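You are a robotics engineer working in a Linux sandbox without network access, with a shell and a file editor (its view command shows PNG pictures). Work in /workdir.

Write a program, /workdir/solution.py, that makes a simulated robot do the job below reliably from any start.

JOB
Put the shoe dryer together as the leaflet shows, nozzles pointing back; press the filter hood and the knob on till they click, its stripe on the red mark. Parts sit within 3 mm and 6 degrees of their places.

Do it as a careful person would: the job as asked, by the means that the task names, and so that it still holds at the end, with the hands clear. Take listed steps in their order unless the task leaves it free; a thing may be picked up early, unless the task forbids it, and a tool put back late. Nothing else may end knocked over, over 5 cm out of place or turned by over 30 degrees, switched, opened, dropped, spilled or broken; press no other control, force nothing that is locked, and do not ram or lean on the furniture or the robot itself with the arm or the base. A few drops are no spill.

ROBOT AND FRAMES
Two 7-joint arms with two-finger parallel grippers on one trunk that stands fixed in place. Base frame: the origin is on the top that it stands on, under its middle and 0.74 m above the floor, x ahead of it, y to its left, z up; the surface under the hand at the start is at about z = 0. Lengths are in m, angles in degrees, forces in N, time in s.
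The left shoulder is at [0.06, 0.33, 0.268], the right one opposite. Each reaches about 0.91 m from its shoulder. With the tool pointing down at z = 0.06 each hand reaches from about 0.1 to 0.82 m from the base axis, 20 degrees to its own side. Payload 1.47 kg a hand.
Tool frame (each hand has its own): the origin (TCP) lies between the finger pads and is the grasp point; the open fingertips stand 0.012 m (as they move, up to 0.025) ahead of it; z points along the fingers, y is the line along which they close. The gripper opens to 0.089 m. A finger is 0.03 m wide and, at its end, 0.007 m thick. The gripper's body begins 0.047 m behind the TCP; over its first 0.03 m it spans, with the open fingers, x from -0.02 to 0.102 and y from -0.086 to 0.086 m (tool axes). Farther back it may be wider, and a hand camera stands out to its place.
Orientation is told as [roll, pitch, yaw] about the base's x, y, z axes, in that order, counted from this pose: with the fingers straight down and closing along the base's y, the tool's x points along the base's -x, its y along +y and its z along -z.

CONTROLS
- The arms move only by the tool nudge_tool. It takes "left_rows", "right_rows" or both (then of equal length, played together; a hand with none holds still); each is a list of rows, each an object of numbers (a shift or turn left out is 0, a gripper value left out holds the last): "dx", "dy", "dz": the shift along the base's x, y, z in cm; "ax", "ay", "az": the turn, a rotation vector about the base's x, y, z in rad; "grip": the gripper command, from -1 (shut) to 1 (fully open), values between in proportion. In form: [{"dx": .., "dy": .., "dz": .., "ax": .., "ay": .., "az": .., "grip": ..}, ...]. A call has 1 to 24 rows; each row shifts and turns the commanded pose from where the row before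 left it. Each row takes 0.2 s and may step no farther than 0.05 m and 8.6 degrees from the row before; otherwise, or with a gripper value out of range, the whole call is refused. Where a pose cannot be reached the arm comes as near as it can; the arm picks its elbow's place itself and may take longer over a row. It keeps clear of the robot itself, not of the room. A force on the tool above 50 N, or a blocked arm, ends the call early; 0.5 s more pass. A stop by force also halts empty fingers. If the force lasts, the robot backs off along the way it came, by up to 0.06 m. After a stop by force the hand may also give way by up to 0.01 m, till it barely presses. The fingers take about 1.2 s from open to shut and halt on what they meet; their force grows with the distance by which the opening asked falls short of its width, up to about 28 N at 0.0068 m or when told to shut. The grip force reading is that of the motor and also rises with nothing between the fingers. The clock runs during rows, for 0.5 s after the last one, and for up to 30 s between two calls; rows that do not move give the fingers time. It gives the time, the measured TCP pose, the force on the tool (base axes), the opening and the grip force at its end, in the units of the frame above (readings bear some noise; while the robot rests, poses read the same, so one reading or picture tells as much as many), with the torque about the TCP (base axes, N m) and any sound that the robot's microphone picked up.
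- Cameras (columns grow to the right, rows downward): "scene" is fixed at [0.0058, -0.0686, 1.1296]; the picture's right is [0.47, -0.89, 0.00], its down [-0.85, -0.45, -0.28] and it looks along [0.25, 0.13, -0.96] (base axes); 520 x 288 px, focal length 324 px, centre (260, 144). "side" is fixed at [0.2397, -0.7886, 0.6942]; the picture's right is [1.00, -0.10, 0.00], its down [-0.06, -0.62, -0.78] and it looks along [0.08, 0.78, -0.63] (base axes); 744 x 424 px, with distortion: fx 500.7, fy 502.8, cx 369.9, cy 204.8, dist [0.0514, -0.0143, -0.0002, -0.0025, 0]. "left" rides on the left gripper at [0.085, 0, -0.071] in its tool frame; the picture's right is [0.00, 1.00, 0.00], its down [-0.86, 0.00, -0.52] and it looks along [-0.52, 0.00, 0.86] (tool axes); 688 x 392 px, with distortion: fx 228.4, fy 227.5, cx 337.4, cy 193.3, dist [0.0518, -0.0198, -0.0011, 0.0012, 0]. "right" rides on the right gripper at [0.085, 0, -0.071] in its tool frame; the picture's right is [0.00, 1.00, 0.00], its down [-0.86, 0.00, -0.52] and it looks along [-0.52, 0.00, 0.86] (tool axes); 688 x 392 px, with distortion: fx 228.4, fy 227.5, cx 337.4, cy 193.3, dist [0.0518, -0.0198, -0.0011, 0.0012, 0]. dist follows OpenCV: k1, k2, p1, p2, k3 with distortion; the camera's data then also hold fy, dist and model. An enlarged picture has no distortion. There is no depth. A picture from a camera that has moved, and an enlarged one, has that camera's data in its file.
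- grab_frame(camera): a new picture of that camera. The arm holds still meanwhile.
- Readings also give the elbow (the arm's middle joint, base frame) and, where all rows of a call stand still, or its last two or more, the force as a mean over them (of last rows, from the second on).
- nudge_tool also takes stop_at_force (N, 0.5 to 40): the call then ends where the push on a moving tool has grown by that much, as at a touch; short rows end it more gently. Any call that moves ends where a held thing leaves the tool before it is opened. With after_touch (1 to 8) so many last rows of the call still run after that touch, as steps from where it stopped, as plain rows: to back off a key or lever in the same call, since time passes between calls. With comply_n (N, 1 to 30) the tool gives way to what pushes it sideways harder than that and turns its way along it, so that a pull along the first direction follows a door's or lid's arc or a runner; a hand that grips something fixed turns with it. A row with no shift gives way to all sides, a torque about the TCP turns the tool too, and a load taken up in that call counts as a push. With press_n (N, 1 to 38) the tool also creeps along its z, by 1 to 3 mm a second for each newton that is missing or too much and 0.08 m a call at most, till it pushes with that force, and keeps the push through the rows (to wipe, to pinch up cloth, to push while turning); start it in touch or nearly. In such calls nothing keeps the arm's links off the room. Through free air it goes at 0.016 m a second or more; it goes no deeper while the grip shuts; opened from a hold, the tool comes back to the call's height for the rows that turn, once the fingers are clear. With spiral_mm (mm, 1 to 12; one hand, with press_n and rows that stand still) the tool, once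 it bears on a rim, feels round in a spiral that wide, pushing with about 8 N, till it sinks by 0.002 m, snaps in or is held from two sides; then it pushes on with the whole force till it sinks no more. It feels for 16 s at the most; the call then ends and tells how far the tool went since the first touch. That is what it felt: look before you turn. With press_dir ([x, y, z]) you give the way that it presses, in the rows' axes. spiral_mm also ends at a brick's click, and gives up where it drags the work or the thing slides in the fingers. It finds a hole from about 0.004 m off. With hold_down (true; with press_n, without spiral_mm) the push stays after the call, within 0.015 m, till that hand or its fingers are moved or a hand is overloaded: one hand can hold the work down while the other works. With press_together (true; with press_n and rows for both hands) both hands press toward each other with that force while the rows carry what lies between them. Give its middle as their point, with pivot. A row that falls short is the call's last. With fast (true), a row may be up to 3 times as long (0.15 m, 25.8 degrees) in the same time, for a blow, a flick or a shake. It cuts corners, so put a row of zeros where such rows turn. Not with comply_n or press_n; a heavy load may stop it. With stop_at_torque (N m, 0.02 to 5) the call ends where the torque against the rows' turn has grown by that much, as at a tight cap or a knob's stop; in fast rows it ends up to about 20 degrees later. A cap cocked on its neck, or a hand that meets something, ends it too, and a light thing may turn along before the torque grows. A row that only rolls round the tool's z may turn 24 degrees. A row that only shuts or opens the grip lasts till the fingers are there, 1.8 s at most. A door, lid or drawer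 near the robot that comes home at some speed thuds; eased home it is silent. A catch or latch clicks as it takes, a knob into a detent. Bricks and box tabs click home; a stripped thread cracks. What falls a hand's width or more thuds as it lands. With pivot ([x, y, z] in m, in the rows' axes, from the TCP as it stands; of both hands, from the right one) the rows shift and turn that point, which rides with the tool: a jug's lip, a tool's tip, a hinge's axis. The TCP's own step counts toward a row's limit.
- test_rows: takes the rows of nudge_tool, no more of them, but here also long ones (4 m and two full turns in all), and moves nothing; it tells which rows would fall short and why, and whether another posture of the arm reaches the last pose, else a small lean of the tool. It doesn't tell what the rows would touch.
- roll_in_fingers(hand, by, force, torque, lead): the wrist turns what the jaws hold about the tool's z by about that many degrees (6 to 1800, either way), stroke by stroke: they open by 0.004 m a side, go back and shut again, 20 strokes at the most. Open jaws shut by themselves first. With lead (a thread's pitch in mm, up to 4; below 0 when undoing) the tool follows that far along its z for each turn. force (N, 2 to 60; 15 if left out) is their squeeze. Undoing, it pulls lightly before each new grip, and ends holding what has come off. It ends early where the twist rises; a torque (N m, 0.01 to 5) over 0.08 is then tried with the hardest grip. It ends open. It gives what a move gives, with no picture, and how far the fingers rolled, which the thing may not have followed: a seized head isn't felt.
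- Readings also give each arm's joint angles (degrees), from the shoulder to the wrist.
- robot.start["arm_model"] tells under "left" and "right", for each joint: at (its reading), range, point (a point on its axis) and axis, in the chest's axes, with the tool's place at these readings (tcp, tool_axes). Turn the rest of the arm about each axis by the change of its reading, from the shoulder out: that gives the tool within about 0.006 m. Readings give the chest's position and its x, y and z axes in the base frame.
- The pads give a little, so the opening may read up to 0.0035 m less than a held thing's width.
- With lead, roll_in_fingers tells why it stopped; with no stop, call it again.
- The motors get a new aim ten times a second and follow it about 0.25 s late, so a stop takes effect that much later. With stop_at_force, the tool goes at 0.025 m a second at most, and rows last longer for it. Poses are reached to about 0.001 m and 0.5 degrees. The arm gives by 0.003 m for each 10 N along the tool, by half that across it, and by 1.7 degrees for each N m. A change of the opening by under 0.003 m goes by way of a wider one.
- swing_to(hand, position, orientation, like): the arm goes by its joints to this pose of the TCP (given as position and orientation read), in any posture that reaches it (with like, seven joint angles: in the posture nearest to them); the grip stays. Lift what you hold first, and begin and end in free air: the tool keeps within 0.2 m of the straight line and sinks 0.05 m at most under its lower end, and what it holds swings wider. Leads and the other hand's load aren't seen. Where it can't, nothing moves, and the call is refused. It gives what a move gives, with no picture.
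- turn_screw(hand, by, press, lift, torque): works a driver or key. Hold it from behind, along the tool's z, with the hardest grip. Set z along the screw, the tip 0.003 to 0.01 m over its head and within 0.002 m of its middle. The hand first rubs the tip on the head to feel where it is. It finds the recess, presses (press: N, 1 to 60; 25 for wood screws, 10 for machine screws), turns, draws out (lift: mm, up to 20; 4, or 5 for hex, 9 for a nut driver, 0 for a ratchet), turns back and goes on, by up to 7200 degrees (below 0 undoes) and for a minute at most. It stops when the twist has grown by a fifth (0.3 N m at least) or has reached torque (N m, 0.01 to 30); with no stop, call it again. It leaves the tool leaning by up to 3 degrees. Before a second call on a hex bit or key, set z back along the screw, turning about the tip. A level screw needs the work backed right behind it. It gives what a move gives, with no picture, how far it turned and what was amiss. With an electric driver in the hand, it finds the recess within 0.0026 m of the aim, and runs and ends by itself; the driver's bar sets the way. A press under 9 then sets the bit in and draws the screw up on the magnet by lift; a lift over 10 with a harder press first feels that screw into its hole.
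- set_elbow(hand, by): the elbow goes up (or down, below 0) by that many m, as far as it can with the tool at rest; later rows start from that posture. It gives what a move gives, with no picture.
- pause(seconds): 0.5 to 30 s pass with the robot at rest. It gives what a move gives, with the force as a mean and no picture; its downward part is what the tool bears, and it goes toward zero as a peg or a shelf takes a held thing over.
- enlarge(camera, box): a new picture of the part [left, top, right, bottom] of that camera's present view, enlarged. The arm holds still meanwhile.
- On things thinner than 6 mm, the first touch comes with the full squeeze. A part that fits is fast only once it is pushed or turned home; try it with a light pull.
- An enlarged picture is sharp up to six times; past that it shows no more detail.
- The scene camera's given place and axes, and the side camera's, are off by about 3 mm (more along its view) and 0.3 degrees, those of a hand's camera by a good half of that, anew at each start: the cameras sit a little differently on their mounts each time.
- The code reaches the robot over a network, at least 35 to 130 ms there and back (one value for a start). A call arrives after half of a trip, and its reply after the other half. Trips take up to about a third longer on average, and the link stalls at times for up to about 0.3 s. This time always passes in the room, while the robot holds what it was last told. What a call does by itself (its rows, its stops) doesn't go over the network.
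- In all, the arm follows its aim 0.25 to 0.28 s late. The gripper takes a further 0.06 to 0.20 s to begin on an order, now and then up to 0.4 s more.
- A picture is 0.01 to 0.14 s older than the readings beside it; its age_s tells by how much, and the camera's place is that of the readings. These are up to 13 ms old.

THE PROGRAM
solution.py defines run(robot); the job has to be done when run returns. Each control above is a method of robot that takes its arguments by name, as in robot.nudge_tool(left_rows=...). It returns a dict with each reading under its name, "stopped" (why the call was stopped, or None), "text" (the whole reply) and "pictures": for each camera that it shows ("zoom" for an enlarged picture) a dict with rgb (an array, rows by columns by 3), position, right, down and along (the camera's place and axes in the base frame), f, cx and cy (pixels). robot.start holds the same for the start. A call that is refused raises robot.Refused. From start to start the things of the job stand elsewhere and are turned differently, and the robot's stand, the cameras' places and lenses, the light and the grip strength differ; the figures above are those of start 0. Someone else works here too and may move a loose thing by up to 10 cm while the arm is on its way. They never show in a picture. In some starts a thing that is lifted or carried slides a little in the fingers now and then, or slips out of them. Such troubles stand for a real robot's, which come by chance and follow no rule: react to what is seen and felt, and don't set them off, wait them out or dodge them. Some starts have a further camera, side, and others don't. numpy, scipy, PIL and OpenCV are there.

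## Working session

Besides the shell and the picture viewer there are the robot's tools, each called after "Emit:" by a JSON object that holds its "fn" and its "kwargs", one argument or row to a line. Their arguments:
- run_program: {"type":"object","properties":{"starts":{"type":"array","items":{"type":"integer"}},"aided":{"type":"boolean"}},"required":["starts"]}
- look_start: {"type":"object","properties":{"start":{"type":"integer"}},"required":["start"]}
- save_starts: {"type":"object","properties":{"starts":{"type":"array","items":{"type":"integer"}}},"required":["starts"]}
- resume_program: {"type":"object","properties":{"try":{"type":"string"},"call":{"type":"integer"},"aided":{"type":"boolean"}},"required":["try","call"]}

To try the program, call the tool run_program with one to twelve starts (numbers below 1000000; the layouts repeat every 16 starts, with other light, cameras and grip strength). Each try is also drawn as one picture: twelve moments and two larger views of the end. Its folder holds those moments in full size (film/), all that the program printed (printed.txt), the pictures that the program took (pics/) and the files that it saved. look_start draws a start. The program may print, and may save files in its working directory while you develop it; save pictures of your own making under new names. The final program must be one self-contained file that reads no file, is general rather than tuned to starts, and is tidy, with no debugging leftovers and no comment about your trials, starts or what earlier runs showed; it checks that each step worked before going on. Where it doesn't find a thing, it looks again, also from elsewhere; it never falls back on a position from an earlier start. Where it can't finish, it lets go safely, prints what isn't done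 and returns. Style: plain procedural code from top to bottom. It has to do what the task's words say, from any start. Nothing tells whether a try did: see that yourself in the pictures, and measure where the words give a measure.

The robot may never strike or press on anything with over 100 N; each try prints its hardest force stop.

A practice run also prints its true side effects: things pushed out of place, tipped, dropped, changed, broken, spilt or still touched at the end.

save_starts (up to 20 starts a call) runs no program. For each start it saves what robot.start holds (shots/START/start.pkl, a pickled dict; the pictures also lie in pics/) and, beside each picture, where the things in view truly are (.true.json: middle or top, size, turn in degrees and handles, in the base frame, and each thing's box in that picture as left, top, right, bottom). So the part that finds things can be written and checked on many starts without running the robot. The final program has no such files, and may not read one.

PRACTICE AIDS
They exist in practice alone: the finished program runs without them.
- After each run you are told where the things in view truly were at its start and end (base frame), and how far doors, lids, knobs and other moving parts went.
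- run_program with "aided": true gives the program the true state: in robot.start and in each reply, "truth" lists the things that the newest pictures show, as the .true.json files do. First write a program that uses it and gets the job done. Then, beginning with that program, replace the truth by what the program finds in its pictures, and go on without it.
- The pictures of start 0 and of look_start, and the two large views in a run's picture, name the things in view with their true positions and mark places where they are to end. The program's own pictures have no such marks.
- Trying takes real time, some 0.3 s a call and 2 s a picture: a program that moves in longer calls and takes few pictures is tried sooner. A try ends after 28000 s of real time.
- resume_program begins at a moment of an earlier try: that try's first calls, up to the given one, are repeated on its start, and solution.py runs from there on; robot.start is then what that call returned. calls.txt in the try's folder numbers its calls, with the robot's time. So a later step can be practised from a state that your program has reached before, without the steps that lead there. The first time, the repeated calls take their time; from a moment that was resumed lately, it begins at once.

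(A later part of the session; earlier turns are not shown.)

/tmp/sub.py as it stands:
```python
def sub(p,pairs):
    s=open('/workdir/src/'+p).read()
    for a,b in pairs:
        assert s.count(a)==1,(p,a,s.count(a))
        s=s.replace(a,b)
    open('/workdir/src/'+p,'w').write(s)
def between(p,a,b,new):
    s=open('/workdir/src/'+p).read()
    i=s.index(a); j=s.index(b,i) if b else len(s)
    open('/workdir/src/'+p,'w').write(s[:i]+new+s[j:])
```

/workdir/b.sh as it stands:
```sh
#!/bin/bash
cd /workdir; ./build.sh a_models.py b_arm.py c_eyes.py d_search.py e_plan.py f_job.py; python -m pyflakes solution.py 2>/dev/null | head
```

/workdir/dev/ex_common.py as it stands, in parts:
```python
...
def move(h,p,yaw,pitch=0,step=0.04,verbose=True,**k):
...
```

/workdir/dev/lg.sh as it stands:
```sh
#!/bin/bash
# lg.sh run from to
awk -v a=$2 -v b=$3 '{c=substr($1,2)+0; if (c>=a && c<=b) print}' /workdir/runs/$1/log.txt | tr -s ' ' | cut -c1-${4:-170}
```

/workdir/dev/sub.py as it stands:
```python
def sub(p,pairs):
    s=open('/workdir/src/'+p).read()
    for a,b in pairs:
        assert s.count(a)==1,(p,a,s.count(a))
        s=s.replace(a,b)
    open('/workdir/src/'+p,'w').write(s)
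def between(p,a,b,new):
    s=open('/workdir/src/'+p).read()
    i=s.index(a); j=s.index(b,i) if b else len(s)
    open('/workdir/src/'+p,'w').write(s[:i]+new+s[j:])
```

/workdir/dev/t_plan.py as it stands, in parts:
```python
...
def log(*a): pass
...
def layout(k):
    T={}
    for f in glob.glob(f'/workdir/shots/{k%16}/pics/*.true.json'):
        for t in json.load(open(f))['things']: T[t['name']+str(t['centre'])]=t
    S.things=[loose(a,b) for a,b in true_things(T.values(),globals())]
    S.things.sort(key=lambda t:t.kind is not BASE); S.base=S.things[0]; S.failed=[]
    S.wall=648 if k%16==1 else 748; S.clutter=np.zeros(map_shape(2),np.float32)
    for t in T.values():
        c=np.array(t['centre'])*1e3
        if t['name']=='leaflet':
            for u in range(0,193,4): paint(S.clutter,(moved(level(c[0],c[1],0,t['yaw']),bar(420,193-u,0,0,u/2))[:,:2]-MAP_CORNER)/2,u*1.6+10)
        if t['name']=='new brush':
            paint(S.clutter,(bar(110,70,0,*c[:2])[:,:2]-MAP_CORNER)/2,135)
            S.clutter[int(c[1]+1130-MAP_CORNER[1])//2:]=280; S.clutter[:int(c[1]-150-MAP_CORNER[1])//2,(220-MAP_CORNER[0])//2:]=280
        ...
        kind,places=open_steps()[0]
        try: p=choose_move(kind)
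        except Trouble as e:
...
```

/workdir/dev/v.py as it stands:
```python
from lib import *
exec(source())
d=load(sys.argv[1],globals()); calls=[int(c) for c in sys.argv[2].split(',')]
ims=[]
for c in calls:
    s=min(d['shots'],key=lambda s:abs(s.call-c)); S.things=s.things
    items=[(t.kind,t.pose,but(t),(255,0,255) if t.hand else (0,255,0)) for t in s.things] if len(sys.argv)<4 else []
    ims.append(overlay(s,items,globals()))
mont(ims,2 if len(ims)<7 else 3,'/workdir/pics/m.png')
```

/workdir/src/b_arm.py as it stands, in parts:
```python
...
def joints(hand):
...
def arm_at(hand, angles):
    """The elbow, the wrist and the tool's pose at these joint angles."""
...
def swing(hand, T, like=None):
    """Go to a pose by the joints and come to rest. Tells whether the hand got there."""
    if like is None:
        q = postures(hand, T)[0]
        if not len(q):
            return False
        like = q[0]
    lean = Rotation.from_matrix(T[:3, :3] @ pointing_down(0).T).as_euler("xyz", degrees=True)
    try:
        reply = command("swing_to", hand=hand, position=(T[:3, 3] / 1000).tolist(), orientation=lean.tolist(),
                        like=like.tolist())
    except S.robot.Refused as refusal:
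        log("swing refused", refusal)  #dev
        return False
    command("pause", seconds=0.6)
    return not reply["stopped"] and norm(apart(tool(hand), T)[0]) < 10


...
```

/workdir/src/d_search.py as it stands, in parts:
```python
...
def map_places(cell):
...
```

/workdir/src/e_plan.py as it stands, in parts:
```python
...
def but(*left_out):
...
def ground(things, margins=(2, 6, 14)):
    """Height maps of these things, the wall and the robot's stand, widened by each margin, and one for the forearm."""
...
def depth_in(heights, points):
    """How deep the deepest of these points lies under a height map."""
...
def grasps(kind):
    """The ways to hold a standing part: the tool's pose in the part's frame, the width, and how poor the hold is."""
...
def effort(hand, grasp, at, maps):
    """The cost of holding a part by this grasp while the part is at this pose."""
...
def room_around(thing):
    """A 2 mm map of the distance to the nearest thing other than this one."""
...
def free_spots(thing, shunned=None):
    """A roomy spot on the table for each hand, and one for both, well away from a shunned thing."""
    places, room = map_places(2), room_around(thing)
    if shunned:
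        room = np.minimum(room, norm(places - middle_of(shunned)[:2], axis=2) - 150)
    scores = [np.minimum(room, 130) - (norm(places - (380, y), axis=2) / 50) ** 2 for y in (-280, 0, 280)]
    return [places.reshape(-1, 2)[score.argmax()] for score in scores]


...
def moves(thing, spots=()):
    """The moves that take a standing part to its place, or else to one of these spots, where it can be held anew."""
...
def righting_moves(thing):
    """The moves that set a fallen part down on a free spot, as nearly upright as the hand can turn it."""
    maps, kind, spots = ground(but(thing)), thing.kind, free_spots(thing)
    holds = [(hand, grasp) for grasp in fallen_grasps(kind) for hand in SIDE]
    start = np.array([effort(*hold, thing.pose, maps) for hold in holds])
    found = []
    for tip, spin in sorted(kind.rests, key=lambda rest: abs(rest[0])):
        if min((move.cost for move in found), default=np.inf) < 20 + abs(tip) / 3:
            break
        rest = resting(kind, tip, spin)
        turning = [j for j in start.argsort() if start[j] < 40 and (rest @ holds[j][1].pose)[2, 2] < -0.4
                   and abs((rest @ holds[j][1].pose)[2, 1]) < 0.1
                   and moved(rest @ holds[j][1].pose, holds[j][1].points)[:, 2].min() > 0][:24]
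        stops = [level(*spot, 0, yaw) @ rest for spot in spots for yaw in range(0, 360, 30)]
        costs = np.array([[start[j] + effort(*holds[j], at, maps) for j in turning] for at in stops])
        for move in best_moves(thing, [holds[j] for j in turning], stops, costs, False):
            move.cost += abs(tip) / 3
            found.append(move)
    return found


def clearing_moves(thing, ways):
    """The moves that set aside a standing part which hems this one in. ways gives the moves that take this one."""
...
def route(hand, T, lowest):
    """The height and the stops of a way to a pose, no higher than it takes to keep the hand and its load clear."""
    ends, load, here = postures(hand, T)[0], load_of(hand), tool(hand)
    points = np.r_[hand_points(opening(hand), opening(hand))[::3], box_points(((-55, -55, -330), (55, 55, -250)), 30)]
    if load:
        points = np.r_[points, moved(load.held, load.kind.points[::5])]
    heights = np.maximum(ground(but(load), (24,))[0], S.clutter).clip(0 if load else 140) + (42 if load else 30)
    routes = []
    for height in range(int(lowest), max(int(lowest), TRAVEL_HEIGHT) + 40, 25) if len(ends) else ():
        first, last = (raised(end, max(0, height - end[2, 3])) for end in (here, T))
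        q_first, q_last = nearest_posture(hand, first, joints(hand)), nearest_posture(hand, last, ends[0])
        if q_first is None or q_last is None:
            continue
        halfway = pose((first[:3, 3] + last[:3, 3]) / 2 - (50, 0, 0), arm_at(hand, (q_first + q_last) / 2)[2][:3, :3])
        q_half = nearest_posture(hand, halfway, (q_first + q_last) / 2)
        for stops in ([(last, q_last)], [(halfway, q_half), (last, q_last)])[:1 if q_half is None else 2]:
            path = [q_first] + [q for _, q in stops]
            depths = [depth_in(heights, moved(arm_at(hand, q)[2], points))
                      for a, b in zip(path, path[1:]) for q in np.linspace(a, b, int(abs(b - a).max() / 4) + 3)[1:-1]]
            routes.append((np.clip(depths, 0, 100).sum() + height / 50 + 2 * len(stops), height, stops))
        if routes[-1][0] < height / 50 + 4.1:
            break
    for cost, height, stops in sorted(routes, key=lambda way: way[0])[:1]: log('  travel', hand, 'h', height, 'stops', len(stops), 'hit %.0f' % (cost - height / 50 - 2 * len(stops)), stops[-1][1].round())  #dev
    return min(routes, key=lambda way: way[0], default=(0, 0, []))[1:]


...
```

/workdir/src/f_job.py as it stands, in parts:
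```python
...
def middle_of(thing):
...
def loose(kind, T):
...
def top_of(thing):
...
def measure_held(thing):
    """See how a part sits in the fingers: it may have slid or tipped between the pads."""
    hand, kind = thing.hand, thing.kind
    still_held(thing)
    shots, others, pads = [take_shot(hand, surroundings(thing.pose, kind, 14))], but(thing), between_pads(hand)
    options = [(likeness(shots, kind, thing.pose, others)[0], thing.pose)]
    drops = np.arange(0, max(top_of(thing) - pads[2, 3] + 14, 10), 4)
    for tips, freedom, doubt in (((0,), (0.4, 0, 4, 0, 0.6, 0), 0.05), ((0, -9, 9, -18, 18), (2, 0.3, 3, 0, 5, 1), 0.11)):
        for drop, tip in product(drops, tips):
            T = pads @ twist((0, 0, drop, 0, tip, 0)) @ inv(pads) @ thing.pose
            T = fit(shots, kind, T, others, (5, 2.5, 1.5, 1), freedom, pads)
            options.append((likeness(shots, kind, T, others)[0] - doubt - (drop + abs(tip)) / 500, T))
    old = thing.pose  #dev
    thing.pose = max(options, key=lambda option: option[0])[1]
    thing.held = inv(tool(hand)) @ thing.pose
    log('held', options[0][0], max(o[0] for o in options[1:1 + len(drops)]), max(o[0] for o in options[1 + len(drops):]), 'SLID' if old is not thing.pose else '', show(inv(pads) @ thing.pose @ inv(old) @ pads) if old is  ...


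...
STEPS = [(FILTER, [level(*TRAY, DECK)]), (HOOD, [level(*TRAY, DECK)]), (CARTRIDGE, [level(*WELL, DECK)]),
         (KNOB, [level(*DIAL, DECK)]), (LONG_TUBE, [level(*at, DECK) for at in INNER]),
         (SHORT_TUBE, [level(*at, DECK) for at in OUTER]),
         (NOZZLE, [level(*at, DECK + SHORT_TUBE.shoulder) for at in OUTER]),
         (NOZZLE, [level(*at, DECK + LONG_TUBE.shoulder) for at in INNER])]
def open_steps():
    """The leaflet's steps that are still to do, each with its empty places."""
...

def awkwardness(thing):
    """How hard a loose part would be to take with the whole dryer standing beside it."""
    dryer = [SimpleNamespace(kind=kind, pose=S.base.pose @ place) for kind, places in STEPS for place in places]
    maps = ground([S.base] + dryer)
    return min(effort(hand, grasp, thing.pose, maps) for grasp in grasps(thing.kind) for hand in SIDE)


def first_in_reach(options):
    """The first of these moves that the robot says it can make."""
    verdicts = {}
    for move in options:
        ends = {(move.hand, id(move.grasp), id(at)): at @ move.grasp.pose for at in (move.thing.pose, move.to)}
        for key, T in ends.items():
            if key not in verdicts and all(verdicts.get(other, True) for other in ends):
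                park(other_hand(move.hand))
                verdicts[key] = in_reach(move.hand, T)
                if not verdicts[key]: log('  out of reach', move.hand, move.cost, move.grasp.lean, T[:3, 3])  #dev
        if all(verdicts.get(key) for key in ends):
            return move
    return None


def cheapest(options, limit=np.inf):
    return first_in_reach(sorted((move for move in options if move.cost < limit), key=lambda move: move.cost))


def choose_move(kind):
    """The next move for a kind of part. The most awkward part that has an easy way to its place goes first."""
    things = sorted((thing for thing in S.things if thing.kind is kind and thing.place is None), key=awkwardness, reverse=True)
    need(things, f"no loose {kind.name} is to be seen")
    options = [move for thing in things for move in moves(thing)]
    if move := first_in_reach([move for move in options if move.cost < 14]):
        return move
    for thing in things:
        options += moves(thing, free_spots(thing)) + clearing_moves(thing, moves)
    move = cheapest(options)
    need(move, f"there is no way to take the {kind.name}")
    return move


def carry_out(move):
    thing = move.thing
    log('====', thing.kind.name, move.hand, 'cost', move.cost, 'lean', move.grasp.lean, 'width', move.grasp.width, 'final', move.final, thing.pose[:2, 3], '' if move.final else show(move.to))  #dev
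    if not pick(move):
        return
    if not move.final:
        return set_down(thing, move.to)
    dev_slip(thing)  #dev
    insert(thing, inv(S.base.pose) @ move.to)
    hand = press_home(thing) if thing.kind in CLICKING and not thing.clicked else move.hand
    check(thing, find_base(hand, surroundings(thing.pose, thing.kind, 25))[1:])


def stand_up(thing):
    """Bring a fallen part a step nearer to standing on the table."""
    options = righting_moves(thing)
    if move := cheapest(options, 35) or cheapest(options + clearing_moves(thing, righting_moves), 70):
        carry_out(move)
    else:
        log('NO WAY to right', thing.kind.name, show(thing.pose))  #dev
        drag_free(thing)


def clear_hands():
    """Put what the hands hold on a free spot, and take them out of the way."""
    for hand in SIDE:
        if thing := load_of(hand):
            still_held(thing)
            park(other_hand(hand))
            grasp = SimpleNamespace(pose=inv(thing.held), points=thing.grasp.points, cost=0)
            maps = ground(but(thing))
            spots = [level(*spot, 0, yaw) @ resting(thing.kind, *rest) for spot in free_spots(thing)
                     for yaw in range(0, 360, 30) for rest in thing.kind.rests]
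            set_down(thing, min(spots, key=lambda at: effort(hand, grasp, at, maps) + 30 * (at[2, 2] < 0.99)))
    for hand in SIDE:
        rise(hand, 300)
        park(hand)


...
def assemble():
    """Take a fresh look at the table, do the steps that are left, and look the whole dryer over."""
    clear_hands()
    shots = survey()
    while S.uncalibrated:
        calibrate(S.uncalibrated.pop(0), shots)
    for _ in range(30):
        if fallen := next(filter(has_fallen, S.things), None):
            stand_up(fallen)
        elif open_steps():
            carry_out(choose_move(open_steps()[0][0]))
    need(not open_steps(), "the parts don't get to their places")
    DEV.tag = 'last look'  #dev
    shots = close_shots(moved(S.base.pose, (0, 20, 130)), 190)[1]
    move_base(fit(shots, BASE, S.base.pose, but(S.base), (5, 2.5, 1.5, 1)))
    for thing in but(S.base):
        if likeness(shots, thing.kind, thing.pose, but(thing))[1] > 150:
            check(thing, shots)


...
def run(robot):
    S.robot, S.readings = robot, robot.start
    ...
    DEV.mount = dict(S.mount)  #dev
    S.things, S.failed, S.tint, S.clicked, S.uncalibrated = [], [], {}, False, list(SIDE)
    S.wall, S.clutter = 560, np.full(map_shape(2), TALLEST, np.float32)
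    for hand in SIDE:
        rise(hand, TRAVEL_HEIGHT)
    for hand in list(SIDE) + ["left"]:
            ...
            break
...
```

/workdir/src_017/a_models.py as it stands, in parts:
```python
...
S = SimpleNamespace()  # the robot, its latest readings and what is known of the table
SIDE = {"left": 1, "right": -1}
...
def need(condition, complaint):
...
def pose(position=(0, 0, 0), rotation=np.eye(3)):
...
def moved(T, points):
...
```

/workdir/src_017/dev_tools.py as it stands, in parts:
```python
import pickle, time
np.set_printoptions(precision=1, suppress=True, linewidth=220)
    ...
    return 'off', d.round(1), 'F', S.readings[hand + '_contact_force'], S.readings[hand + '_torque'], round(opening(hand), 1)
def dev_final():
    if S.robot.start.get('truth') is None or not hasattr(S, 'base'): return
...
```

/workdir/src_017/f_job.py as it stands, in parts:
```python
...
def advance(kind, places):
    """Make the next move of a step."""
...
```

View /workdir/runs/019_start12/film.png

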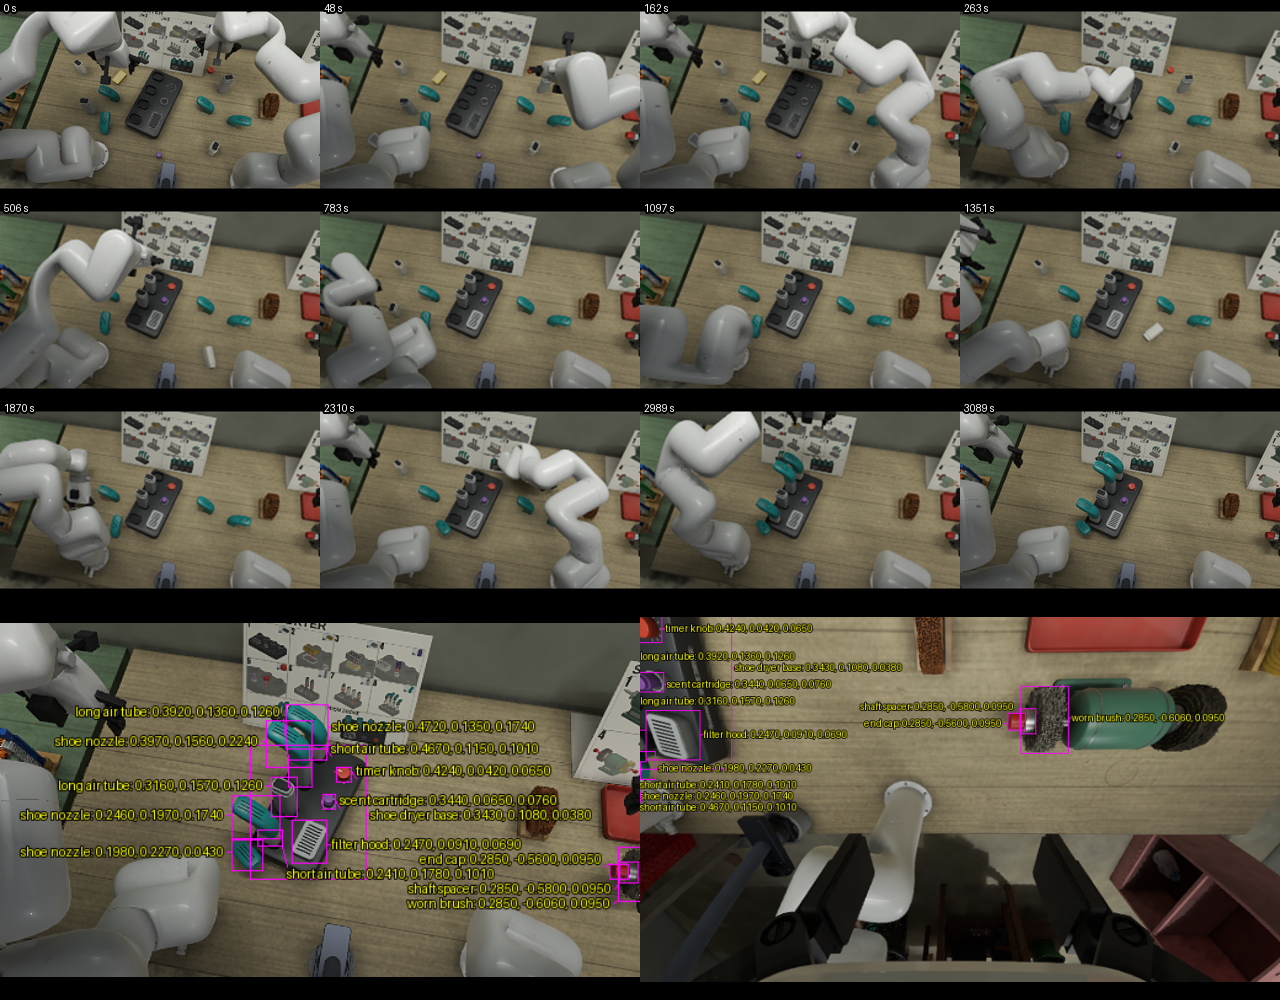

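```bash
cd /workdir/dev; python - <<'E'
from sub import *
between('f_job.py','def awkwardness(thing):','def first_in_reach(','''def awkwardness(kind, T):
    """How hard it would be to take a part from this pose once the dryer has grown up to that kind of part."""
    last = max(index for index, (other, _) in enumerate(STEPS) if other is kind)
    maps = ground([S.base] + [loose(other, S.base.pose @ place) for other, places in STEPS[:last + 1] for place in places])
    return min(effort(hand, grasp, T, maps) for grasp in grasps(kind) for hand in SIDE)


''')
between('f_job.py','def cheapest(options','def carry_out(','''def cheapest(options, limit=np.inf):
    return first_in_reach(sorted((move for move in options if move.cost < limit), key=lambda move: move.cost))


def choose_move(kind):
    """The next move toward setting in a kind of part, or None. The most awkward part with an easy way goes first."""
    things = [thing for thing in but(S.base) if thing.place is None]
    ranks = sorted(((awkwardness(thing.kind, thing.pose), thing) for thing in things), key=lambda item: -item[0])
    for thing in [thing for rank, thing in ranks if rank > 25]:  # the growing dryer would hem it in
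        log('  hemmed in', thing.kind.name, thing.pose[:2, 3])  #dev
        aside = (move for move in moves(thing, free_spots(thing)) if awkwardness(thing.kind, move.to) < 15)
        if move := thing.kind is kind and cheapest(moves(thing), 30) or first_in_reach(aside):
            return move
    things = [thing for _, thing in ranks if thing.kind is kind]
    options = [move for thing in things for move in moves(thing)]
    if move := first_in_reach([move for move in options if move.cost < 14]):
        return move
    for thing in things:
        options += moves(thing, free_spots(thing)) + clearing_moves(thing, moves)
    return cheapest(options)


''')
sub('f_job.py',[('''            carry_out(choose_move(open_steps()[0][0]))
''','''            advance(open_steps()[0][0])
'''),
('''def clear_hands():''','''def advance(kind):
    """Bring a part of this kind a step nearer to its place."""
    thing = next((thing for thing in S.things if thing.kind is kind and thing.place is None), None)
    need(thing, f"no loose {kind.name} is to be seen")
    if move := choose_move(kind):
        carry_out(move)
    else:
        stand_up(thing)


def clear_hands():'''),
('''    """Bring a fallen part a step nearer to standing on the table."""
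    options = righting_moves(thing)
    if move := cheapest(options, 35) or cheapest(options + clearing_moves(thing, righting_moves), 70):
        carry_out(move)
''','''    """Bring a part that has fallen or is hemmed in a step nearer to standing on a free spot."""
    options = righting_moves(thing)
    if move := cheapest(options, 35) or cheapest(options + clearing_moves(thing, righting_moves), 60 + S.detour):
        S.detour = 30 if move.to[2, 2] > 0.99 else S.detour + 10
        carry_out(move)
'''),
("    S.things, S.failed, S.tint, S.clicked, S.uncalibrated = [], [], {}, False, list(SIDE)\n",
 "    S.things, S.failed, S.tint, S.clicked, S.uncalibrated = [], [], {}, False, list(SIDE)\n    S.detour = 30  # the cost of laying a fallen part down again, which grows each time\n"),
('''    drops = np.arange(0, max(top_of(thing) - pads[2, 3] + 14, 10), 4)
''','''    drops = np.arange(0, max(top_of(thing) - pads[2, 3] + 14, 10), 4)
    caution = 1.8 if thing.grasp.run_up else 1  # a part held any way up shows fewer edges that tell
'''),
("[0] - doubt - (drop","[0] - caution * doubt - (drop"),
])
sub('e_plan.py',[
("< 20 + abs(tip) / 3:","< 20 + S.detour * abs(tip) / 90:"),
("move.cost += abs(tip) / 3","move.cost += S.detour * abs(tip) / 90"),
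('''    places, room = map_places(2), room_around(thing)
    if shunned:
        room = np.minimum(room, norm(places - middle_of(shunned)[:2], axis=2) - 150)
''','''    places, room = map_places(2), room_around(thing)
    for spot in [*map(shoulder, SIDE), np.zeros(3)] + ([middle_of(shunned)] if shunned else []):
        room = np.minimum(room, norm(places - spot[:2], axis=2) - 150)
'''),
("well away from a shunned thing.","well away from the robot and a shunned thing."),
('''            depths = [depth_in(heights, moved(arm_at(hand, q)[2], points))
                      for a, b in zip(path, path[1:]) for q in np.linspace(a, b, int(abs(b - a).max() / 4) + 3)[1:-1]]
            routes.append((np.clip(depths, 0, 100).sum() + height / 50 + 2 * len(stops), height, stops))
''','''            way = [arm_at(hand, q)[2] for a, b in zip(path, path[1:])
                   for q in np.linspace(a, b, int(abs(b - a).max() / 4) + 3)[1:-1]]
            depths = [depth_in(heights, moved(at, points)) for at in way]
            sag = max(0, min(first[2, 3], last[2, 3]) - 45 - min(at[2, 3] for at in way))  # swing_to refuses more
            routes.append((np.clip(depths, 0, 100).sum() + 3 * sag + height / 50 + 2 * len(stops), height, stops))
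'''),
])
sub('b_arm.py',[('''        log("swing refused", refusal)  #dev
''','''        log("swing refused", dev_sag(hand, like), joints(hand).round(), like.round())  #dev
''')])
s=open('/workdir/src/dev_tools.py').read()
s=s.replace("def dev_final():","""def dev_sag(hand, q):
    P = np.array([arm_at(hand, x)[2][:3, 3] for x in np.linspace(joints(hand), q, 20)]); d = P[-1] - P[0]
    t = ((P - P[0]) @ d / (d @ d + 1e-9)).clip(0, 1)
    return 'sag %d dev %d' % (min(P[0, 2], P[-1, 2]) - P[:, 2].min(), norm(P - P[0] - t[:, None] * d, axis=1).max())
def dev_final():""").replace("import pickle, time","import pickle, time, warnings\nwarnings.filterwarnings('ignore', 'Gimbal')")
open('/workdir/src/dev_tools.py','w').write(s)
E
cd ..; ./b.sh; cd dev; sed -i 's/S.failed=\[\]$/S.failed=[]; S.detour=30/; s/^def first_in_reach.*/def first_in_reach(options): return next(iter(options),None)/; s/try: p=choose_move(kind)/try: p=choose_move(kind); need(p,"")/' t_plan.py; export OMP_NUM_THREADS=1 OPENBLAS_NUM_THREADS=1; (python t_plan.py 0 1 2 3 4 5 6 7 > /tmp/p1.txt 2>&1 & python t_plan.py 8 9 10 11 12 13 14 15 > /tmp/p2.txt 2>&1; wait); cat /tmp/p1.txt /tmp/p2.txt | sed 's/[a-z]*:[lr][0-5]\/[-0-9]* //g'
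```

```text
ok 0.61
0 lter:l6/-30 31
1 hood:l11/-30 knob:r8/30 shor:l10/20 zzle:l9/20 30
2 lter:l8/-30 hood:r15/-20 shor:l6/-30 33
3 hood:l9/-20 30
4 hood:l8/10 31
5 hood:l10/20 knob:r11/-20 long:r7/-30 zzle:r17/-45 31
6 hood:l11/30 27
7 hood:l7/-10 zzle:l9/-30 29
8 hood:l8/-10 long:r9/0 29
9 hood:l7/0 31
10 zzle:l8/20 29
11 VIA-zzle:l14/0 lter:l6/-20 40
12 hood:l8/-10 zzle:l10/-20 30
13 knob:r8/-30 long:r6/-30 30
14 hood:l10/-30 knob:r13/45 27
15 VIA-zzle:l14/0 33
```

```bash
cd /workdir; sed -i 's/^SLIP = .*/SLIP = 0.0/' src/dev_tools.py; ./b.sh
```

```text
ok 0.31
```

Emit:
{"fn": "run_program", "kwargs": {
  "starts": [8,15,12,13,27],
  "aided": true
}}

```text
start 8: the program ran to its end; ended at 1038 s after 598 calls; force stops 0; side effects: none; picture: runs/020_start8/film.png
truly, at the start (base frame, m): shoe dryer base middle [0.358, 0.001, 0.038], turned -92.0 degrees; short air tube middle [0.488, 0.066, 0.045], turned 59.0 degrees; shoe nozzle middle [0.437, 0.361, 0.043], turned 82.0 degrees; long air tube middle [0.498, 0.246, 0.07], turned 128.0 degrees; shoe nozzle middle [0.293, 0.318, 0.043], turned 119.0 degrees; long air tube middle [0.083, -0.038, 0.07], turned -176.0 degrees; shoe nozzle middle [0.172, -0.003, 0.043], turned -101.0 degrees; short air tube middle [0.226, -0.24, 0.045], turned 89.0 degrees; shoe nozzle middle [0.32, -0.268, 0.043], turned 22.0 degrees; air filter middle [0.167, 0.184, 0.01], turned -3.0 degrees; scent cartridge middle [0.224, -0.065, 0.02], turned 8.0 degrees; filter hood middle [0.209, 0.427, 0.013], turned -131.0 degrees; timer knob middle [0.499, -0.15, 0.009], turned -25.0 degrees; leaflet middle [0.642, 0.009, 0.133], turned -91.0 degrees
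truly, at the end (base frame, m): shoe dryer base middle [0.357, 0.001, 0.038], turned -92.0 degrees; short air tube middle [0.401, 0.117, 0.101], turned 88.0 degrees; shoe nozzle middle [0.419, 0.038, 0.224], turned -92.0 degrees; long air tube middle [0.396, -0.039, 0.126], turned 89.0 degrees; shoe nozzle middle [0.414, -0.117, 0.174], turned -92.0 degrees; long air tube middle [0.398, 0.039, 0.126], turned -92.0 degrees; shoe nozzle middle [0.422, 0.117, 0.174], turned -91.0 degrees; short air tube middle [0.394, -0.117, 0.101], turned -91.0 degrees; shoe nozzle middle [0.417, -0.039, 0.224], turned -91.0 degrees; air filter middle [0.317, 0.09, 0.066], turned -92.0 degrees; scent cartridge middle [0.316, -0.01, 0.076], turned 62.0 degrees; filter hood middle [0.318, 0.09, 0.069], turned -92.0 degrees; timer knob middle [0.313, -0.093, 0.065], turned -91.0 degrees; new brush middle [0.41, -0.515, 0.063], turned 0.0 degrees; end cap middle [0.285, -0.66, 0.095], turned 90.0 degrees; shaft spacer middle [0.285, -0.68, 0.095], turned 90.0 degrees
Trouble: the left hand didn't get to where it should

start 15: the program ran to its end; ended at 941 s after 545 calls; force stops 0; side effects: none; picture: runs/020_start15/film.png
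truly, at the start (base frame, m): shoe dryer base middle [0.35, 0.095, 0.038], turned -90.0 degrees; short air tube middle [0.415, 0.374, 0.045], turned 166.0 degrees; shoe nozzle middle [0.482, 0.234, 0.043], turned -15.0 degrees; long air tube middle [0.486, 0.055, 0.07], turned 74.0 degrees; shoe nozzle middle [0.152, 0.17, 0.043], turned 77.0 degrees; long air tube middle [0.542, -0.166, 0.07], turned 30.0 degrees; shoe nozzle middle [0.152, 0.018, 0.043], turned -66.0 degrees; short air tube middle [0.456, -0.164, 0.045], turned -53.0 degrees; shoe nozzle middle [0.312, -0.181, 0.043], turned 4.0 degrees; air filter middle [0.244, 0.357, 0.01], turned 41.0 degrees; scent cartridge middle [0.405, -0.227, 0.02], turned -137.0 degrees; filter hood middle [0.207, 0.571, 0.013], turned 156.0 degrees; timer knob middle [0.374, -0.287, 0.009], turned 11.0 degrees; leaflet middle [0.638, 0.118, 0.133], turned -88.0 degrees; new brush middle [0.41, -0.415, 0.063], turned 0.0 degrees
truly, at the end (base frame, m): shoe dryer base middle [0.35, 0.095, 0.038], turned -90.0 degrees; short air tube middle [0.39, 0.212, 0.101], turned -90.0 degrees; shoe nozzle middle [0.411, 0.134, 0.224], turned -90.0 degrees; long air tube middle [0.39, 0.056, 0.126], turned 90.0 degrees; shoe nozzle middle [0.41, -0.023, 0.174], turned -90.0 degrees; long air tube middle [0.39, 0.134, 0.126], turned -91.0 degrees; shoe nozzle middle [0.41, 0.212, 0.174], turned -90.0 degrees; short air tube middle [0.39, -0.022, 0.101], turned -90.0 degrees; shoe nozzle middle [0.411, 0.056, 0.224], turned -91.0 degrees; air filter middle [0.307, 0.183, 0.066], turned -90.0 degrees; scent cartridge middle [0.308, 0.083, 0.076], turned -133.0 degrees; filter hood middle [0.308, 0.183, 0.069], turned -90.0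 degrees; timer knob middle [0.308, 0.0, 0.065], turned -90.0 degrees; end cap middle [0.285, -0.56, 0.095], turned 90.0 degrees; shaft spacer middle [0.285, -0.58, 0.095], turned 90.0 degrees; worn brush middle [0.285, -0.606, 0.095], turned -90.0 degrees

start 12: the program ran to its end; ended at 1258 s after 727 calls; force stops 0; side effects: none; picture: runs/020_start12/film.png
truly, at the start (base frame, m): shoe dryer base middle [0.343, 0.108, 0.038], turned -15.0 degrees; short air tube middle [0.463, 0.503, 0.045], turned -28.0 degrees; shoe nozzle middle [0.349, 0.329, 0.043], turned -8.0 degrees; long air tube middle [0.261, 0.397, 0.07], turned 3.0 degrees; shoe nozzle middle [0.205, 0.309, 0.043], turned -91.0 degrees; long air tube middle [0.477, -0.202, 0.07], turned 18.0 degrees; shoe nozzle middle [0.367, -0.125, 0.043], turned -16.0 degrees; short air tube middle [0.174, -0.178, 0.045], turned -108.0 degrees; shoe nozzle middle [0.316, -0.283, 0.043], turned 168.0 degrees; air filter middle [0.455, 0.309, 0.01], turned -27.0 degrees; scent cartridge middle [0.109, 0.049, 0.02], turned 5.0 degrees; filter hood middle [0.092, 0.505, 0.013], turned 67.0 degrees; timer knob middle [0.576, -0.137, 0.009], turned 2.0 degrees; leaflet middle [0.637, 0.109, 0.133], turned -92.0 degrees; new brush middle [0.41, -0.415, 0.063], turned 0.0 degrees; wheel cradle middle [0.41, -0.415, 0.013], turned -90.0 degrees
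truly, at the end (base frame, m): shoe dryer base middle [0.343, 0.108, 0.038], turned -16.0 degrees; short air tube middle [0.241, 0.178, 0.101], turned -15.0 degrees; shoe nozzle middle [0.472, 0.135, 0.174], turned -15.0 degrees; long air tube middle [0.392, 0.136, 0.126], turned -16.0 degrees; shoe nozzle middle [0.247, 0.198, 0.174], turned -15.0 degrees; long air tube middle [0.316, 0.157, 0.126], turned 165.0 degrees; shoe nozzle middle [0.322, 0.177, 0.224], turned -16.0 degrees; short air tube middle [0.467, 0.115, 0.101], turned 165.0 degrees; shoe nozzle middle [0.397, 0.156, 0.224], turned -15.0 degrees; air filter middle [0.248, 0.091, 0.066], turned 164.0 degrees; scent cartridge middle [0.343, 0.065, 0.076], turned -176.0 degrees; filter hood middle [0.247, 0.091, 0.069], turned -15.0 degrees; timer knob middle [0.423, 0.042, 0.065], turned -16.0 degrees; end cap middle [0.285, -0.56, 0.095], turned 90.0 degrees; shaft spacer middle [0.285, -0.58, 0.095], turned 90.0 degrees; worn brush middle [0.285, -0.606, 0.095], turned -90.0 degrees
Trouble: the nozzle doesn't go into its place
Trouble: the nozzle is not where it was seen

start 13: the program ran to its end; ended at 825 s after 483 calls; force stops 0; side effects: none; picture: runs/020_start13/film.png
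truly, at the start (base frame, m): shoe dryer base middle [0.279, -0.035, 0.038], turned -177.0 degrees; short air tube middle [0.534, 0.313, 0.045], turned -10.0 degrees; shoe nozzle middle [0.385, 0.259, 0.043], turned 179.0 degrees; long air tube middle [0.263, 0.417, 0.07], turned 58.0 degrees; shoe nozzle middle [0.136, 0.126, 0.043], turned 136.0 degrees; long air tube middle [0.176, -0.286, 0.07], turned -36.0 degrees; shoe nozzle middle [0.355, -0.224, 0.043], turned 94.0 degrees; short air tube middle [0.466, -0.279, 0.045], turned 127.0 degrees; shoe nozzle middle [0.283, -0.345, 0.043], turned 30.0 degrees; air filter middle [0.271, 0.203, 0.01], turned -102.0 degrees; scent cartridge middle [0.354, -0.387, 0.02], turned 88.0 degrees; filter hood middle [0.379, 0.417, 0.013], turned -5.0 degrees; timer knob middle [0.125, -0.205, 0.009], turned -100.0 degrees; leaflet middle [0.625, -0.115, 0.133], turned -86.0 degrees; new brush middle [0.41, -0.515, 0.063], turned 0.0 degrees
truly, at the end (base frame, m): shoe dryer base middle [0.279, -0.035, 0.038], turned -177.0 degrees; short air tube middle [0.398, -0.069, 0.101], turned 3.0 degrees; shoe nozzle middle [0.243, -0.098, 0.224], turned -178.0 degrees; long air tube middle [0.32, -0.073, 0.126], turned 3.0 degrees; shoe nozzle middle [0.399, -0.089, 0.174], turned -178.0 degrees; long air tube middle [0.242, -0.077, 0.126], turned 3.0 degrees; shoe nozzle middle [0.321, -0.094, 0.224], turned -177.0 degrees; short air tube middle [0.164, -0.081, 0.101], turned 4.0 degrees; shoe nozzle middle [0.165, -0.101, 0.174], turned -176.0 degrees; air filter middle [0.365, 0.012, 0.066], turned -177.0 degrees; scent cartridge middle [0.265, 0.006, 0.076], turned -94.0 degrees; filter hood middle [0.365, 0.012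, 0.069], turned -177.0 degrees; timer knob middle [0.182, 0.002, 0.065], turned -176.0 degrees; new brush middle [0.41, -0.515, 0.063], turned 0.0 degrees; end cap middle [0.285, -0.66, 0.095], turned 90.0 degrees; shaft spacer middle [0.285, -0.68, 0.095], turned 90.0 degrees

start 27: the program ran to its end; ended at 834 s after 482 calls; force stops 0; side effects: none; picture: runs/020_start27/film.png
truly, at the start (base frame, m): shoe dryer base middle [0.226, 0.06, 0.038], turned 134.0 degrees; short air tube middle [0.446, 0.177, 0.045], turned 103.0 degrees; shoe nozzle middle [0.134, 0.497, 0.043], turned 23.0 degrees; long air tube middle [0.45, 0.085, 0.07], turned -170.0 degrees; shoe nozzle middle [0.318, 0.338, 0.043], turned 9.0 degrees; long air tube middle [0.282, -0.188, 0.07], turned 155.0 degrees; shoe nozzle middle [0.446, -0.008, 0.043], turned -177.0 degrees; short air tube middle [0.566, -0.155, 0.045], turned 14.0 degrees; shoe nozzle middle [0.385, -0.239, 0.043], turned 23.0 degrees; air filter middle [0.209, 0.353, 0.01], turned -60.0 degrees; scent cartridge middle [0.203, -0.187, 0.02], turned -121.0 degrees; filter hood middle [0.528, 0.453, 0.013], turned -6.0 degrees; timer knob middle [0.307, -0.313, 0.009], turned 138.0 degrees; leaflet middle [0.629, 0.11, 0.133], turned -88.0 degrees; new brush middle [0.41, -0.415, 0.063], turned 0.0 degrees; wheel cradle middle [0.41, -0.415, 0.013], turned -90.0 degrees
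truly, at the end (base frame, m): shoe dryer base middle [0.226, 0.06, 0.038], turned 134.0 degrees; short air tube middle [0.278, -0.052, 0.101], turned 134.0 degrees; shoe nozzle middle [0.263, -0.067, 0.174], turned 133.0 degrees; long air tube middle [0.224, 0.004, 0.126], turned -46.0 degrees; shoe nozzle middle [0.209, -0.011, 0.224], turned 135.0 degrees; long air tube middle [0.17, 0.061, 0.126], turned -46.0 degrees; shoe nozzle middle [0.101, 0.103, 0.174], turned 134.0 degrees; short air tube middle [0.116, 0.117, 0.101], turned 134.0 degrees; shoe nozzle middle [0.155, 0.047, 0.224], turned 134.0 degrees; air filter middle [0.318, 0.026, 0.066], turned -46.0 degrees; scent cartridge middle [0.248, 0.098, 0.076], turned 123.0 degrees; filter hood middle [0.317, 0.026, 0.069], turned 134.0 degrees; timer knob middle [0.19, 0.158, 0.065], turned 134.0 degrees; end cap middle [0.285, -0.56, 0.095], turned 90.0 degrees; shaft spacer middle [0.285, -0.58, 0.095], turned 90.0 degrees; worn brush middle [0.285, -0.606, 0.095], turned -90.0 degrees
```

```bash
cd /workdir; python dev/ev.py 020 170; grep -h "out of reach\|hemmed" runs/020*/log.txt | cut -c1-150 | head -20
```

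```text
### 020_start8 [595 1038s]   
   filter left      [104 203s] swing refused sag 0 dev 15 [ 33. -44. 5. 163. 15. 78. -152.] [ 61. -5. -10. 133. -14. 68. 147.]
   filter left      [105 205s] swing refused sag 0 dev 17 [ 32. -47. 3. 145. 13. 99. -148.] [ 43. -11. 9. 119. -11. 87. 141.]
   filter left      [106 208s] swing refused sag 0 dev 14 [ 33. -42. 2. 122. 13. 116. -144.] [ 46. -10. 6. 98. -12. 107. 138.]
   filter left      [106 208s] TROUBLE the left hand didn't get to where it should
   filter left      [129 252s] travel left h 399 stops 1 hit 600 [ 68. -17. 17. 105. -11. 111. 141.]
   filter left      [132 256s] travel left h 400 stops 1 hit 100 [-20. -40. -5. 119. -3. 101. -24.]
   filter left      [144 275s] travel right h 393 stops 1 hit 600 [ 67. -17. 17. 106. -10. 110. 141.]
   filter left      [147 280s] travel right h 394 stops 1 hit 100 [-20. -40. -5. 119. -3. 101. -24.]
   long tube right  [293 529s] travel right h 197 stops 1 hit 100 [ 80. -47. 4. 162. 6. 54. -15.]
   long tube right  [304 546s] travel right h 335 stops 1 hit 200 [ 40. 13. 3. 83. 6. 92. -135.]
   short tube right [383 668s] ==== short tube right cost 13.71 lean 0 width 34 final False [486.8 65.8] [ 472. -334. 0. 0. 0. 135.]
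   nozzle left      [465 824s] base [-0.6 0.6 0.2] 0.12 1432 E(1 1 2|1)
   nozzle left      [474 840s] base [-0.3 0.1 0.2] 0.19 1372 E(0 0 2|1)
   nozzle left      [591 1031s] check [-0.5 -0.4 1.8 0.6 0.4 2. ] 0.73 cartridge 268 E(-1 1 0|-4)
### 020_start12 [727 1258s]   
   nozzle left      [416 727s] held 0.42 0.51 0.51 SLID [-0.6 -0. -4.6 0. -0.2 -0. ] 39.9 E(-1 -2 2|0 tilt3)
   nozzle left      [423 740s] pushed off [ 0.7 -0. 2.8] F [0.2, 1.3, 1.2] [0.03, 0.0, -0.01] 39.9
   nozzle left      [433 756s] pushed off [0.2 0.1 2.5] F [-1.1, 0.3, 1.3] [0.0, 0.0, -0.03] 39.9
   nozzle left      [443 771s] pushed off [-0.1 0.1 2.6] F [-0.6, 0.4, 1.0] [0.0, -0.02, 0.02] 39.9
   nozzle left      [453 788s] pushed off [ 0.9 -0.5 2.8] F [0.0, -0.8, 1.8] [0.03, 0.02, -0.01] 39.9
   nozzle left      [455 791s] TROUBLE the nozzle doesn't go into its place
   nozzle left      [460 808s] held 0.3 0.37 0.4 SLID [-3.6 -0.1 -1.3 -0. 5.6 -0.2] 38.7 E(0 1 0|0 tilt7)
   nozzle left      [479 841s] travel left h 400 stops 1 hit 600 [ 69. -17. 16. 105. -11. 111. 141.]
   nozzle left      [496 868s] travel right h 399 stops 1 hit 800 [ 68. -17. 17. 105. -11. 111. 141.]
   nozzle left      [499 872s] travel right h 399 stops 1 hit 100 [-20. -40. -5. 119. -3. 101. -24.]
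   nozzle right     [526 918s] look 78.72 [-22.8 -15.7] 0.02 439 roomy True E(29 -73 16|78 tilt61)
   nozzle right     [526 918s] TROUBLE the nozzle is not where it was seen
   nozzle right     [539 937s] travel left h 400 stops 1 hit 600 [ 69. -17. 16. 105. -11. 111. 141.]
   nozzle right     [542 942s] travel left h 400 stops 1 hit 100 [-20. -40. -5. 119. -3. 101. -24.]
   nozzle right     [554 961s] travel right h 399 stops 1 hit 800 [ 68. -17. 17. 105. -11. 111. 141.]
   nozzle right     [557 966s] travel right h 399 stops 1 hit 100 [-20. -40. -5. 119. -3. 101. -24.]
   nozzle right     [598 1039s] ==== nozzle right cost 7.6 lean (90, -30, 0) width 40 final False [ 294.7 -167.1] [ 388.8 -234. 0. 0. 0. 90. ]
   nozzle left      [723 1251s] check [ 0.7 0.3 0.7 -0.1 -0.4 0.7] 0.75 cartridge 239 E(0 0 0|11)
### 020_start13 [483 825s]    
   knob right       [178 318s] travel right h 337 stops 1 hit 700 [ 87. -48. 5. 138. -15. 114. -39.]
   knob right       [189 345s] travel right h 309 stops 1 hit 400 [ 93. 2. -30. 101. 8. 106. 15.]
   short tube right [285 507s] held 0.33 0.68 0.64 SLID [-0.1 0. 5. 0. -0.1 0. ] 47.7 E(1 0 0|0)
   short tube left  [330 574s] base [-0.3 0.5 0.2] 0.31 1046 E(0 -1 2|0)
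   nozzle right     [382 662s] held 0.47 0.54 0.53 SLID [-0.5 0. -3.2 0. 0.1 0. ] 39.5 E(0 1 1|0 tilt2)
   nozzle left      [479 817s] check [ 0.5 0.5 1.2 0.1 -0.1 1.1] 0.72 cartridge 222 E(0 0 0|7)
### 020_start15 [545 941s]    
   nozzle left      [92 170s] ==== nozzle left cost 54.13 lean 0 width 40 final False [475.3 213.8] [338. 486. 0. 0. 0. 45.]
   filter hood left [116 219s] ==== filter hood left cost 53.18 lean 0 width 53 final False [205.2 572.3] [500. 482. 0. 0. 0. -45.]
   filter left      [166 331s] pushed off [-0.6 0.7 -0.1] F [0.9, 0.2, 0.9] [0.01, 0.0, -0.01] 39.9
   long tube right  [331 598s] pushed off [-0.1 0.5 -0.1] F [-0.9, -3.1, 0.6] [-0.29, 0.03, 0.08] 34.0
   short tube left  [392 693s] pushed off [ 0.5 -1. 0. ] F [-1.4, -1.8, 0.9] [-0.13, 0.05, 0.05] 47.8
   nozzle left      [418 733s] base [ 0. -0.4 0.1] 0.11 1610 E(0 0 2|0)
   nozzle left      [423 743s] held 0.6 0.62 0.57 SLID [ 0.5 -0. -0.7 -0. -0.8 0. ] 41.0 E(-2 0 0|0 tilt1)
   nozzle left      [427 748s] base [ 0.4 -0.8 0.3] 0.13 1289 E(-1 0 2|0)
   nozzle left      [453 793s] pushed off [ 0.6 -1.1 -0.6] F [-0.6, 2.9, 10.0] [0.26, -0.08, 0.0] 40.5
   nozzle right     [513 893s] base [ 0.1 -0.1 -0.2] 0.32 1248 E(0 0 2|0)
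   nozzle right     [522 909s] base [ 0. -0.1 0.1] 0.35 1228 E(0 0 2|0)
   nozzle right     [525 916s] travel left h 287 stops 1 hit 1 [ 32. -15. 3. 123. -2. 67. 36.]
   nozzle right     [541 934s] check [-0. -0.4 1.1 -0.4 0.6 1.4] 0.72 cartridge 259 E(-1 0 0|13)
### 020_start27 [482 834s]    
                    [59 125s] travel left h 243 stops 1 hit 400 [ 60. -15. 3. 130. 1. 65. -18.]
                    [73 148s] travel right h 243 stops 1 hit 200 [ 54. -22. 6. 136. 2. 66. 138.]
   short tube left  [295 525s] held 0.37 0.71 0.64 SLID [-0. 0. 5.7 -0. -0.8 0. ] 48.3 E(-1 1 -1|0)
   short tube left  [322 562s] travel left h 313 stops 1 hit 5 [ 74. -34. -5. 132. 5. 100. -156.]
   nozzle left      [357 628s] held 0.38 0.46 0.61 SLID [-5.5 -0. -3.1 -0. 1.1 -0.2] 40.6 E(0 0 -1|0 tilt1)
   nozzle left      [386 674s] held 0.43 0.49 0.48 SLID [-1. 0. -2.4 -0. -0.3 0. ] 39.6 E(1 1 0|0 tilt3)
   nozzle right     [478 826s] check [-0.3 -0.1 0.9 -0.1 -0. -0.4] 0.74 cartridge 228 E(0 0 0|11)
[90 170s]   hemmed in nozzle [475.3 213.8]
[114 219s]   hemmed in filter hood [205.2 572.3]
[308 540s]   out of reach left 4.78 -10 [114.  118.2 128.2]
```

```bash
cd /workdir; dev/lg.sh 020_start12 400 480 175; cd dev; python v.py 020_start12 412,416,424,434,454,460
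```

```text
[400 700s] ==== nozzle left cost 0.81 lean 0 width 40 final True [ 358.1 -144.1] 
[401 703s] travel left h 179 stops 1 hit 0 [ 55. 19. 3. 100. -1. 60. -48.]
[405 709s] look 0.89 [ 3.3 -0.6] 0.89 461 roomy True E(0 0 -1|1)
[410 718s] closed 40.0 25.6 [ 0.3 0.1 0. 0. 0. -0. ] 0.65 E(0 0 -1|0)
[411 719s] travel left h 296 stops 1 hit 0 [ 30. -18. -0. 124. -0. 74. -75.]
[416 727s] held 0.42 0.51 0.51 SLID [-0.6 -0. -4.6 0. -0.2 -0. ] 39.9 E(-1 -2 2|0 tilt3)
[418 727s] base [-0.3 -0. 0. ] 0.72 1528 E(0 0 2|1)
[418 727s] tube [0.2 0.9 0.1] 0.82 476
[422 737s] nudge_tool stopped in row 7 (left hand): touch
[422 737s] lowered off [0.8 0.4 3. ] F [0.5, 0.1, 2.2] [0.05, 0.0, -0.03] 39.9
[423 740s] nudge_tool stopped in row 10 (left hand): touch
[423 740s] pushed off [ 0.7 -0. 2.8] F [0.2, 1.3, 1.2] [0.03, 0.0, -0.01] 39.9
[424 740s] held 0.59 0.55 0.56 39.9 E(-1 -2 2|0 tilt3)
[424 740s] seat [0.9 0.2 2.8] [ 0.2 -0.3 0.1] False
[426 744s] held 0.58 0.53 0.54 39.9 E(0 -2 2|0 tilt3)
[428 744s] base [-0.3 0.1 -0.1] 0.74 1520 E(0 0 2|0)
[428 744s] tube [ 0.3 0.5 -0.2] 0.82 428
[432 753s] nudge_tool stopped in row 6 (left hand): touch
[432 753s] lowered off [ 0.2 -0.2 2.7] F [-1.0, 0.0, 0.5] [0.01, 0.03, 0.03] 39.9
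[433 756s] nudge_tool stopped in row 9 (left hand): touch
[433 756s] pushed off [0.2 0.1 2.5] F [-1.1, 0.3, 1.3] [0.0, 0.0, -0.03] 39.9
[434 756s] held 0.57 0.53 0.55 39.9 E(0 -2 2|-1 tilt3)
[434 756s] seat [0.4 0.3 2.5] [ 0.2 -0.3 0.1] False
[436 759s] held 0.59 0.56 0.55 39.9 E(0 -2 2|-1 tilt3)
[438 759s] base [0.1 0.2 0.1] 0.74 1517 E(0 0 2|1)
[438 759s] tube [0.3 0.3 0.1] 0.8 416
[442 769s] nudge_tool stopped in row 6 (left hand): touch
[442 769s] lowered off [0.3 0.3 2.6] F [0.1, 0.4, 0.2] [0.01, -0.01, 0.03] 39.9
[443 771s] nudge_tool stopped in row 8 (left hand): touch
[443 771s] pushed off [-0.1 0.1 2.6] F [-0.6, 0.4, 1.0] [0.0, -0.02, 0.02] 39.9
[444 771s] held 0.61 0.56 0.58 39.9 E(-1 -2 2|-1 tilt3)
[444 771s] seat [0.2 0.2 2.6] [ 0.1 -0.3 -0.2] False
[446 775s] held 0.59 0.54 0.54 39.9 E(0 -2 3|-1 tilt3)
[448 775s] base [0.4 0.1 0. ] 0.74 1508 E(1 0 2|1)
[448 775s] tube [0.2 0.4 0.1] 0.81 428
[452 785s] nudge_tool stopped in row 7 (left hand): touch
[452 785s] lowered off [ 0.1 -0.1 2.5] F [0.0, 0.4, 1.9] [0.03, 0.02, 0.01] 39.9
[453 788s] nudge_tool stopped in row 10 (left hand): touch
[453 788s] pushed off [ 0.9 -0.5 2.8] F [0.0, -0.8, 1.8] [0.03, 0.02, -0.01] 39.9
[454 788s] held 0.6 0.55 0.57 39.9 E(0 -2 2|0 tilt3)
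[454 788s] seat [ 1.1 -0.4 2.8] [ 0.1 -0.2 0.2] False
[455 791s] TROUBLE the nozzle doesn't go into its place
[455 791s] travel left h 281 stops 1 hit 0 [ 0. -30. -1. 136. -1. 74. 90.]
[460 808s] held 0.3 0.37 0.4 SLID [-3.6 -0.1 -1.3 -0. 5.6 -0.2] 38.7 E(0 1 0|0 tilt7)
[464 817s] nudge_tool stopped in row 4 (left hand): touch
[464 817s] lowered off [ 0.3 -0.3 0.8] F [0.0, -1.0, 1.5] [-0.04, 0.02, 0.0] 38.7
[465 818s] open [0.8, -0.9, -0.9]
[467 823s] travel left h 300 stops 1 hit 0 [-20. -40. -5. 119. -3. 101. -24.]
[470 829s] travel left h 419 stops 1 hit 0 [-18. -60. -9. 132. 3. 82. -24.]
[473 832s] travel left h 445 stops 1 hit 0 [ -35. -22. -11. 102. 11. 114. -132.]
[476 836s] travel left h 445 stops 1 hit 0 [ 24. -47. 14. 126. -6. 77. 36.]
[479 841s] travel left h 400 stops 1 hit 600 [ 69. -17. 16. 105. -11. 111. 141.]
```

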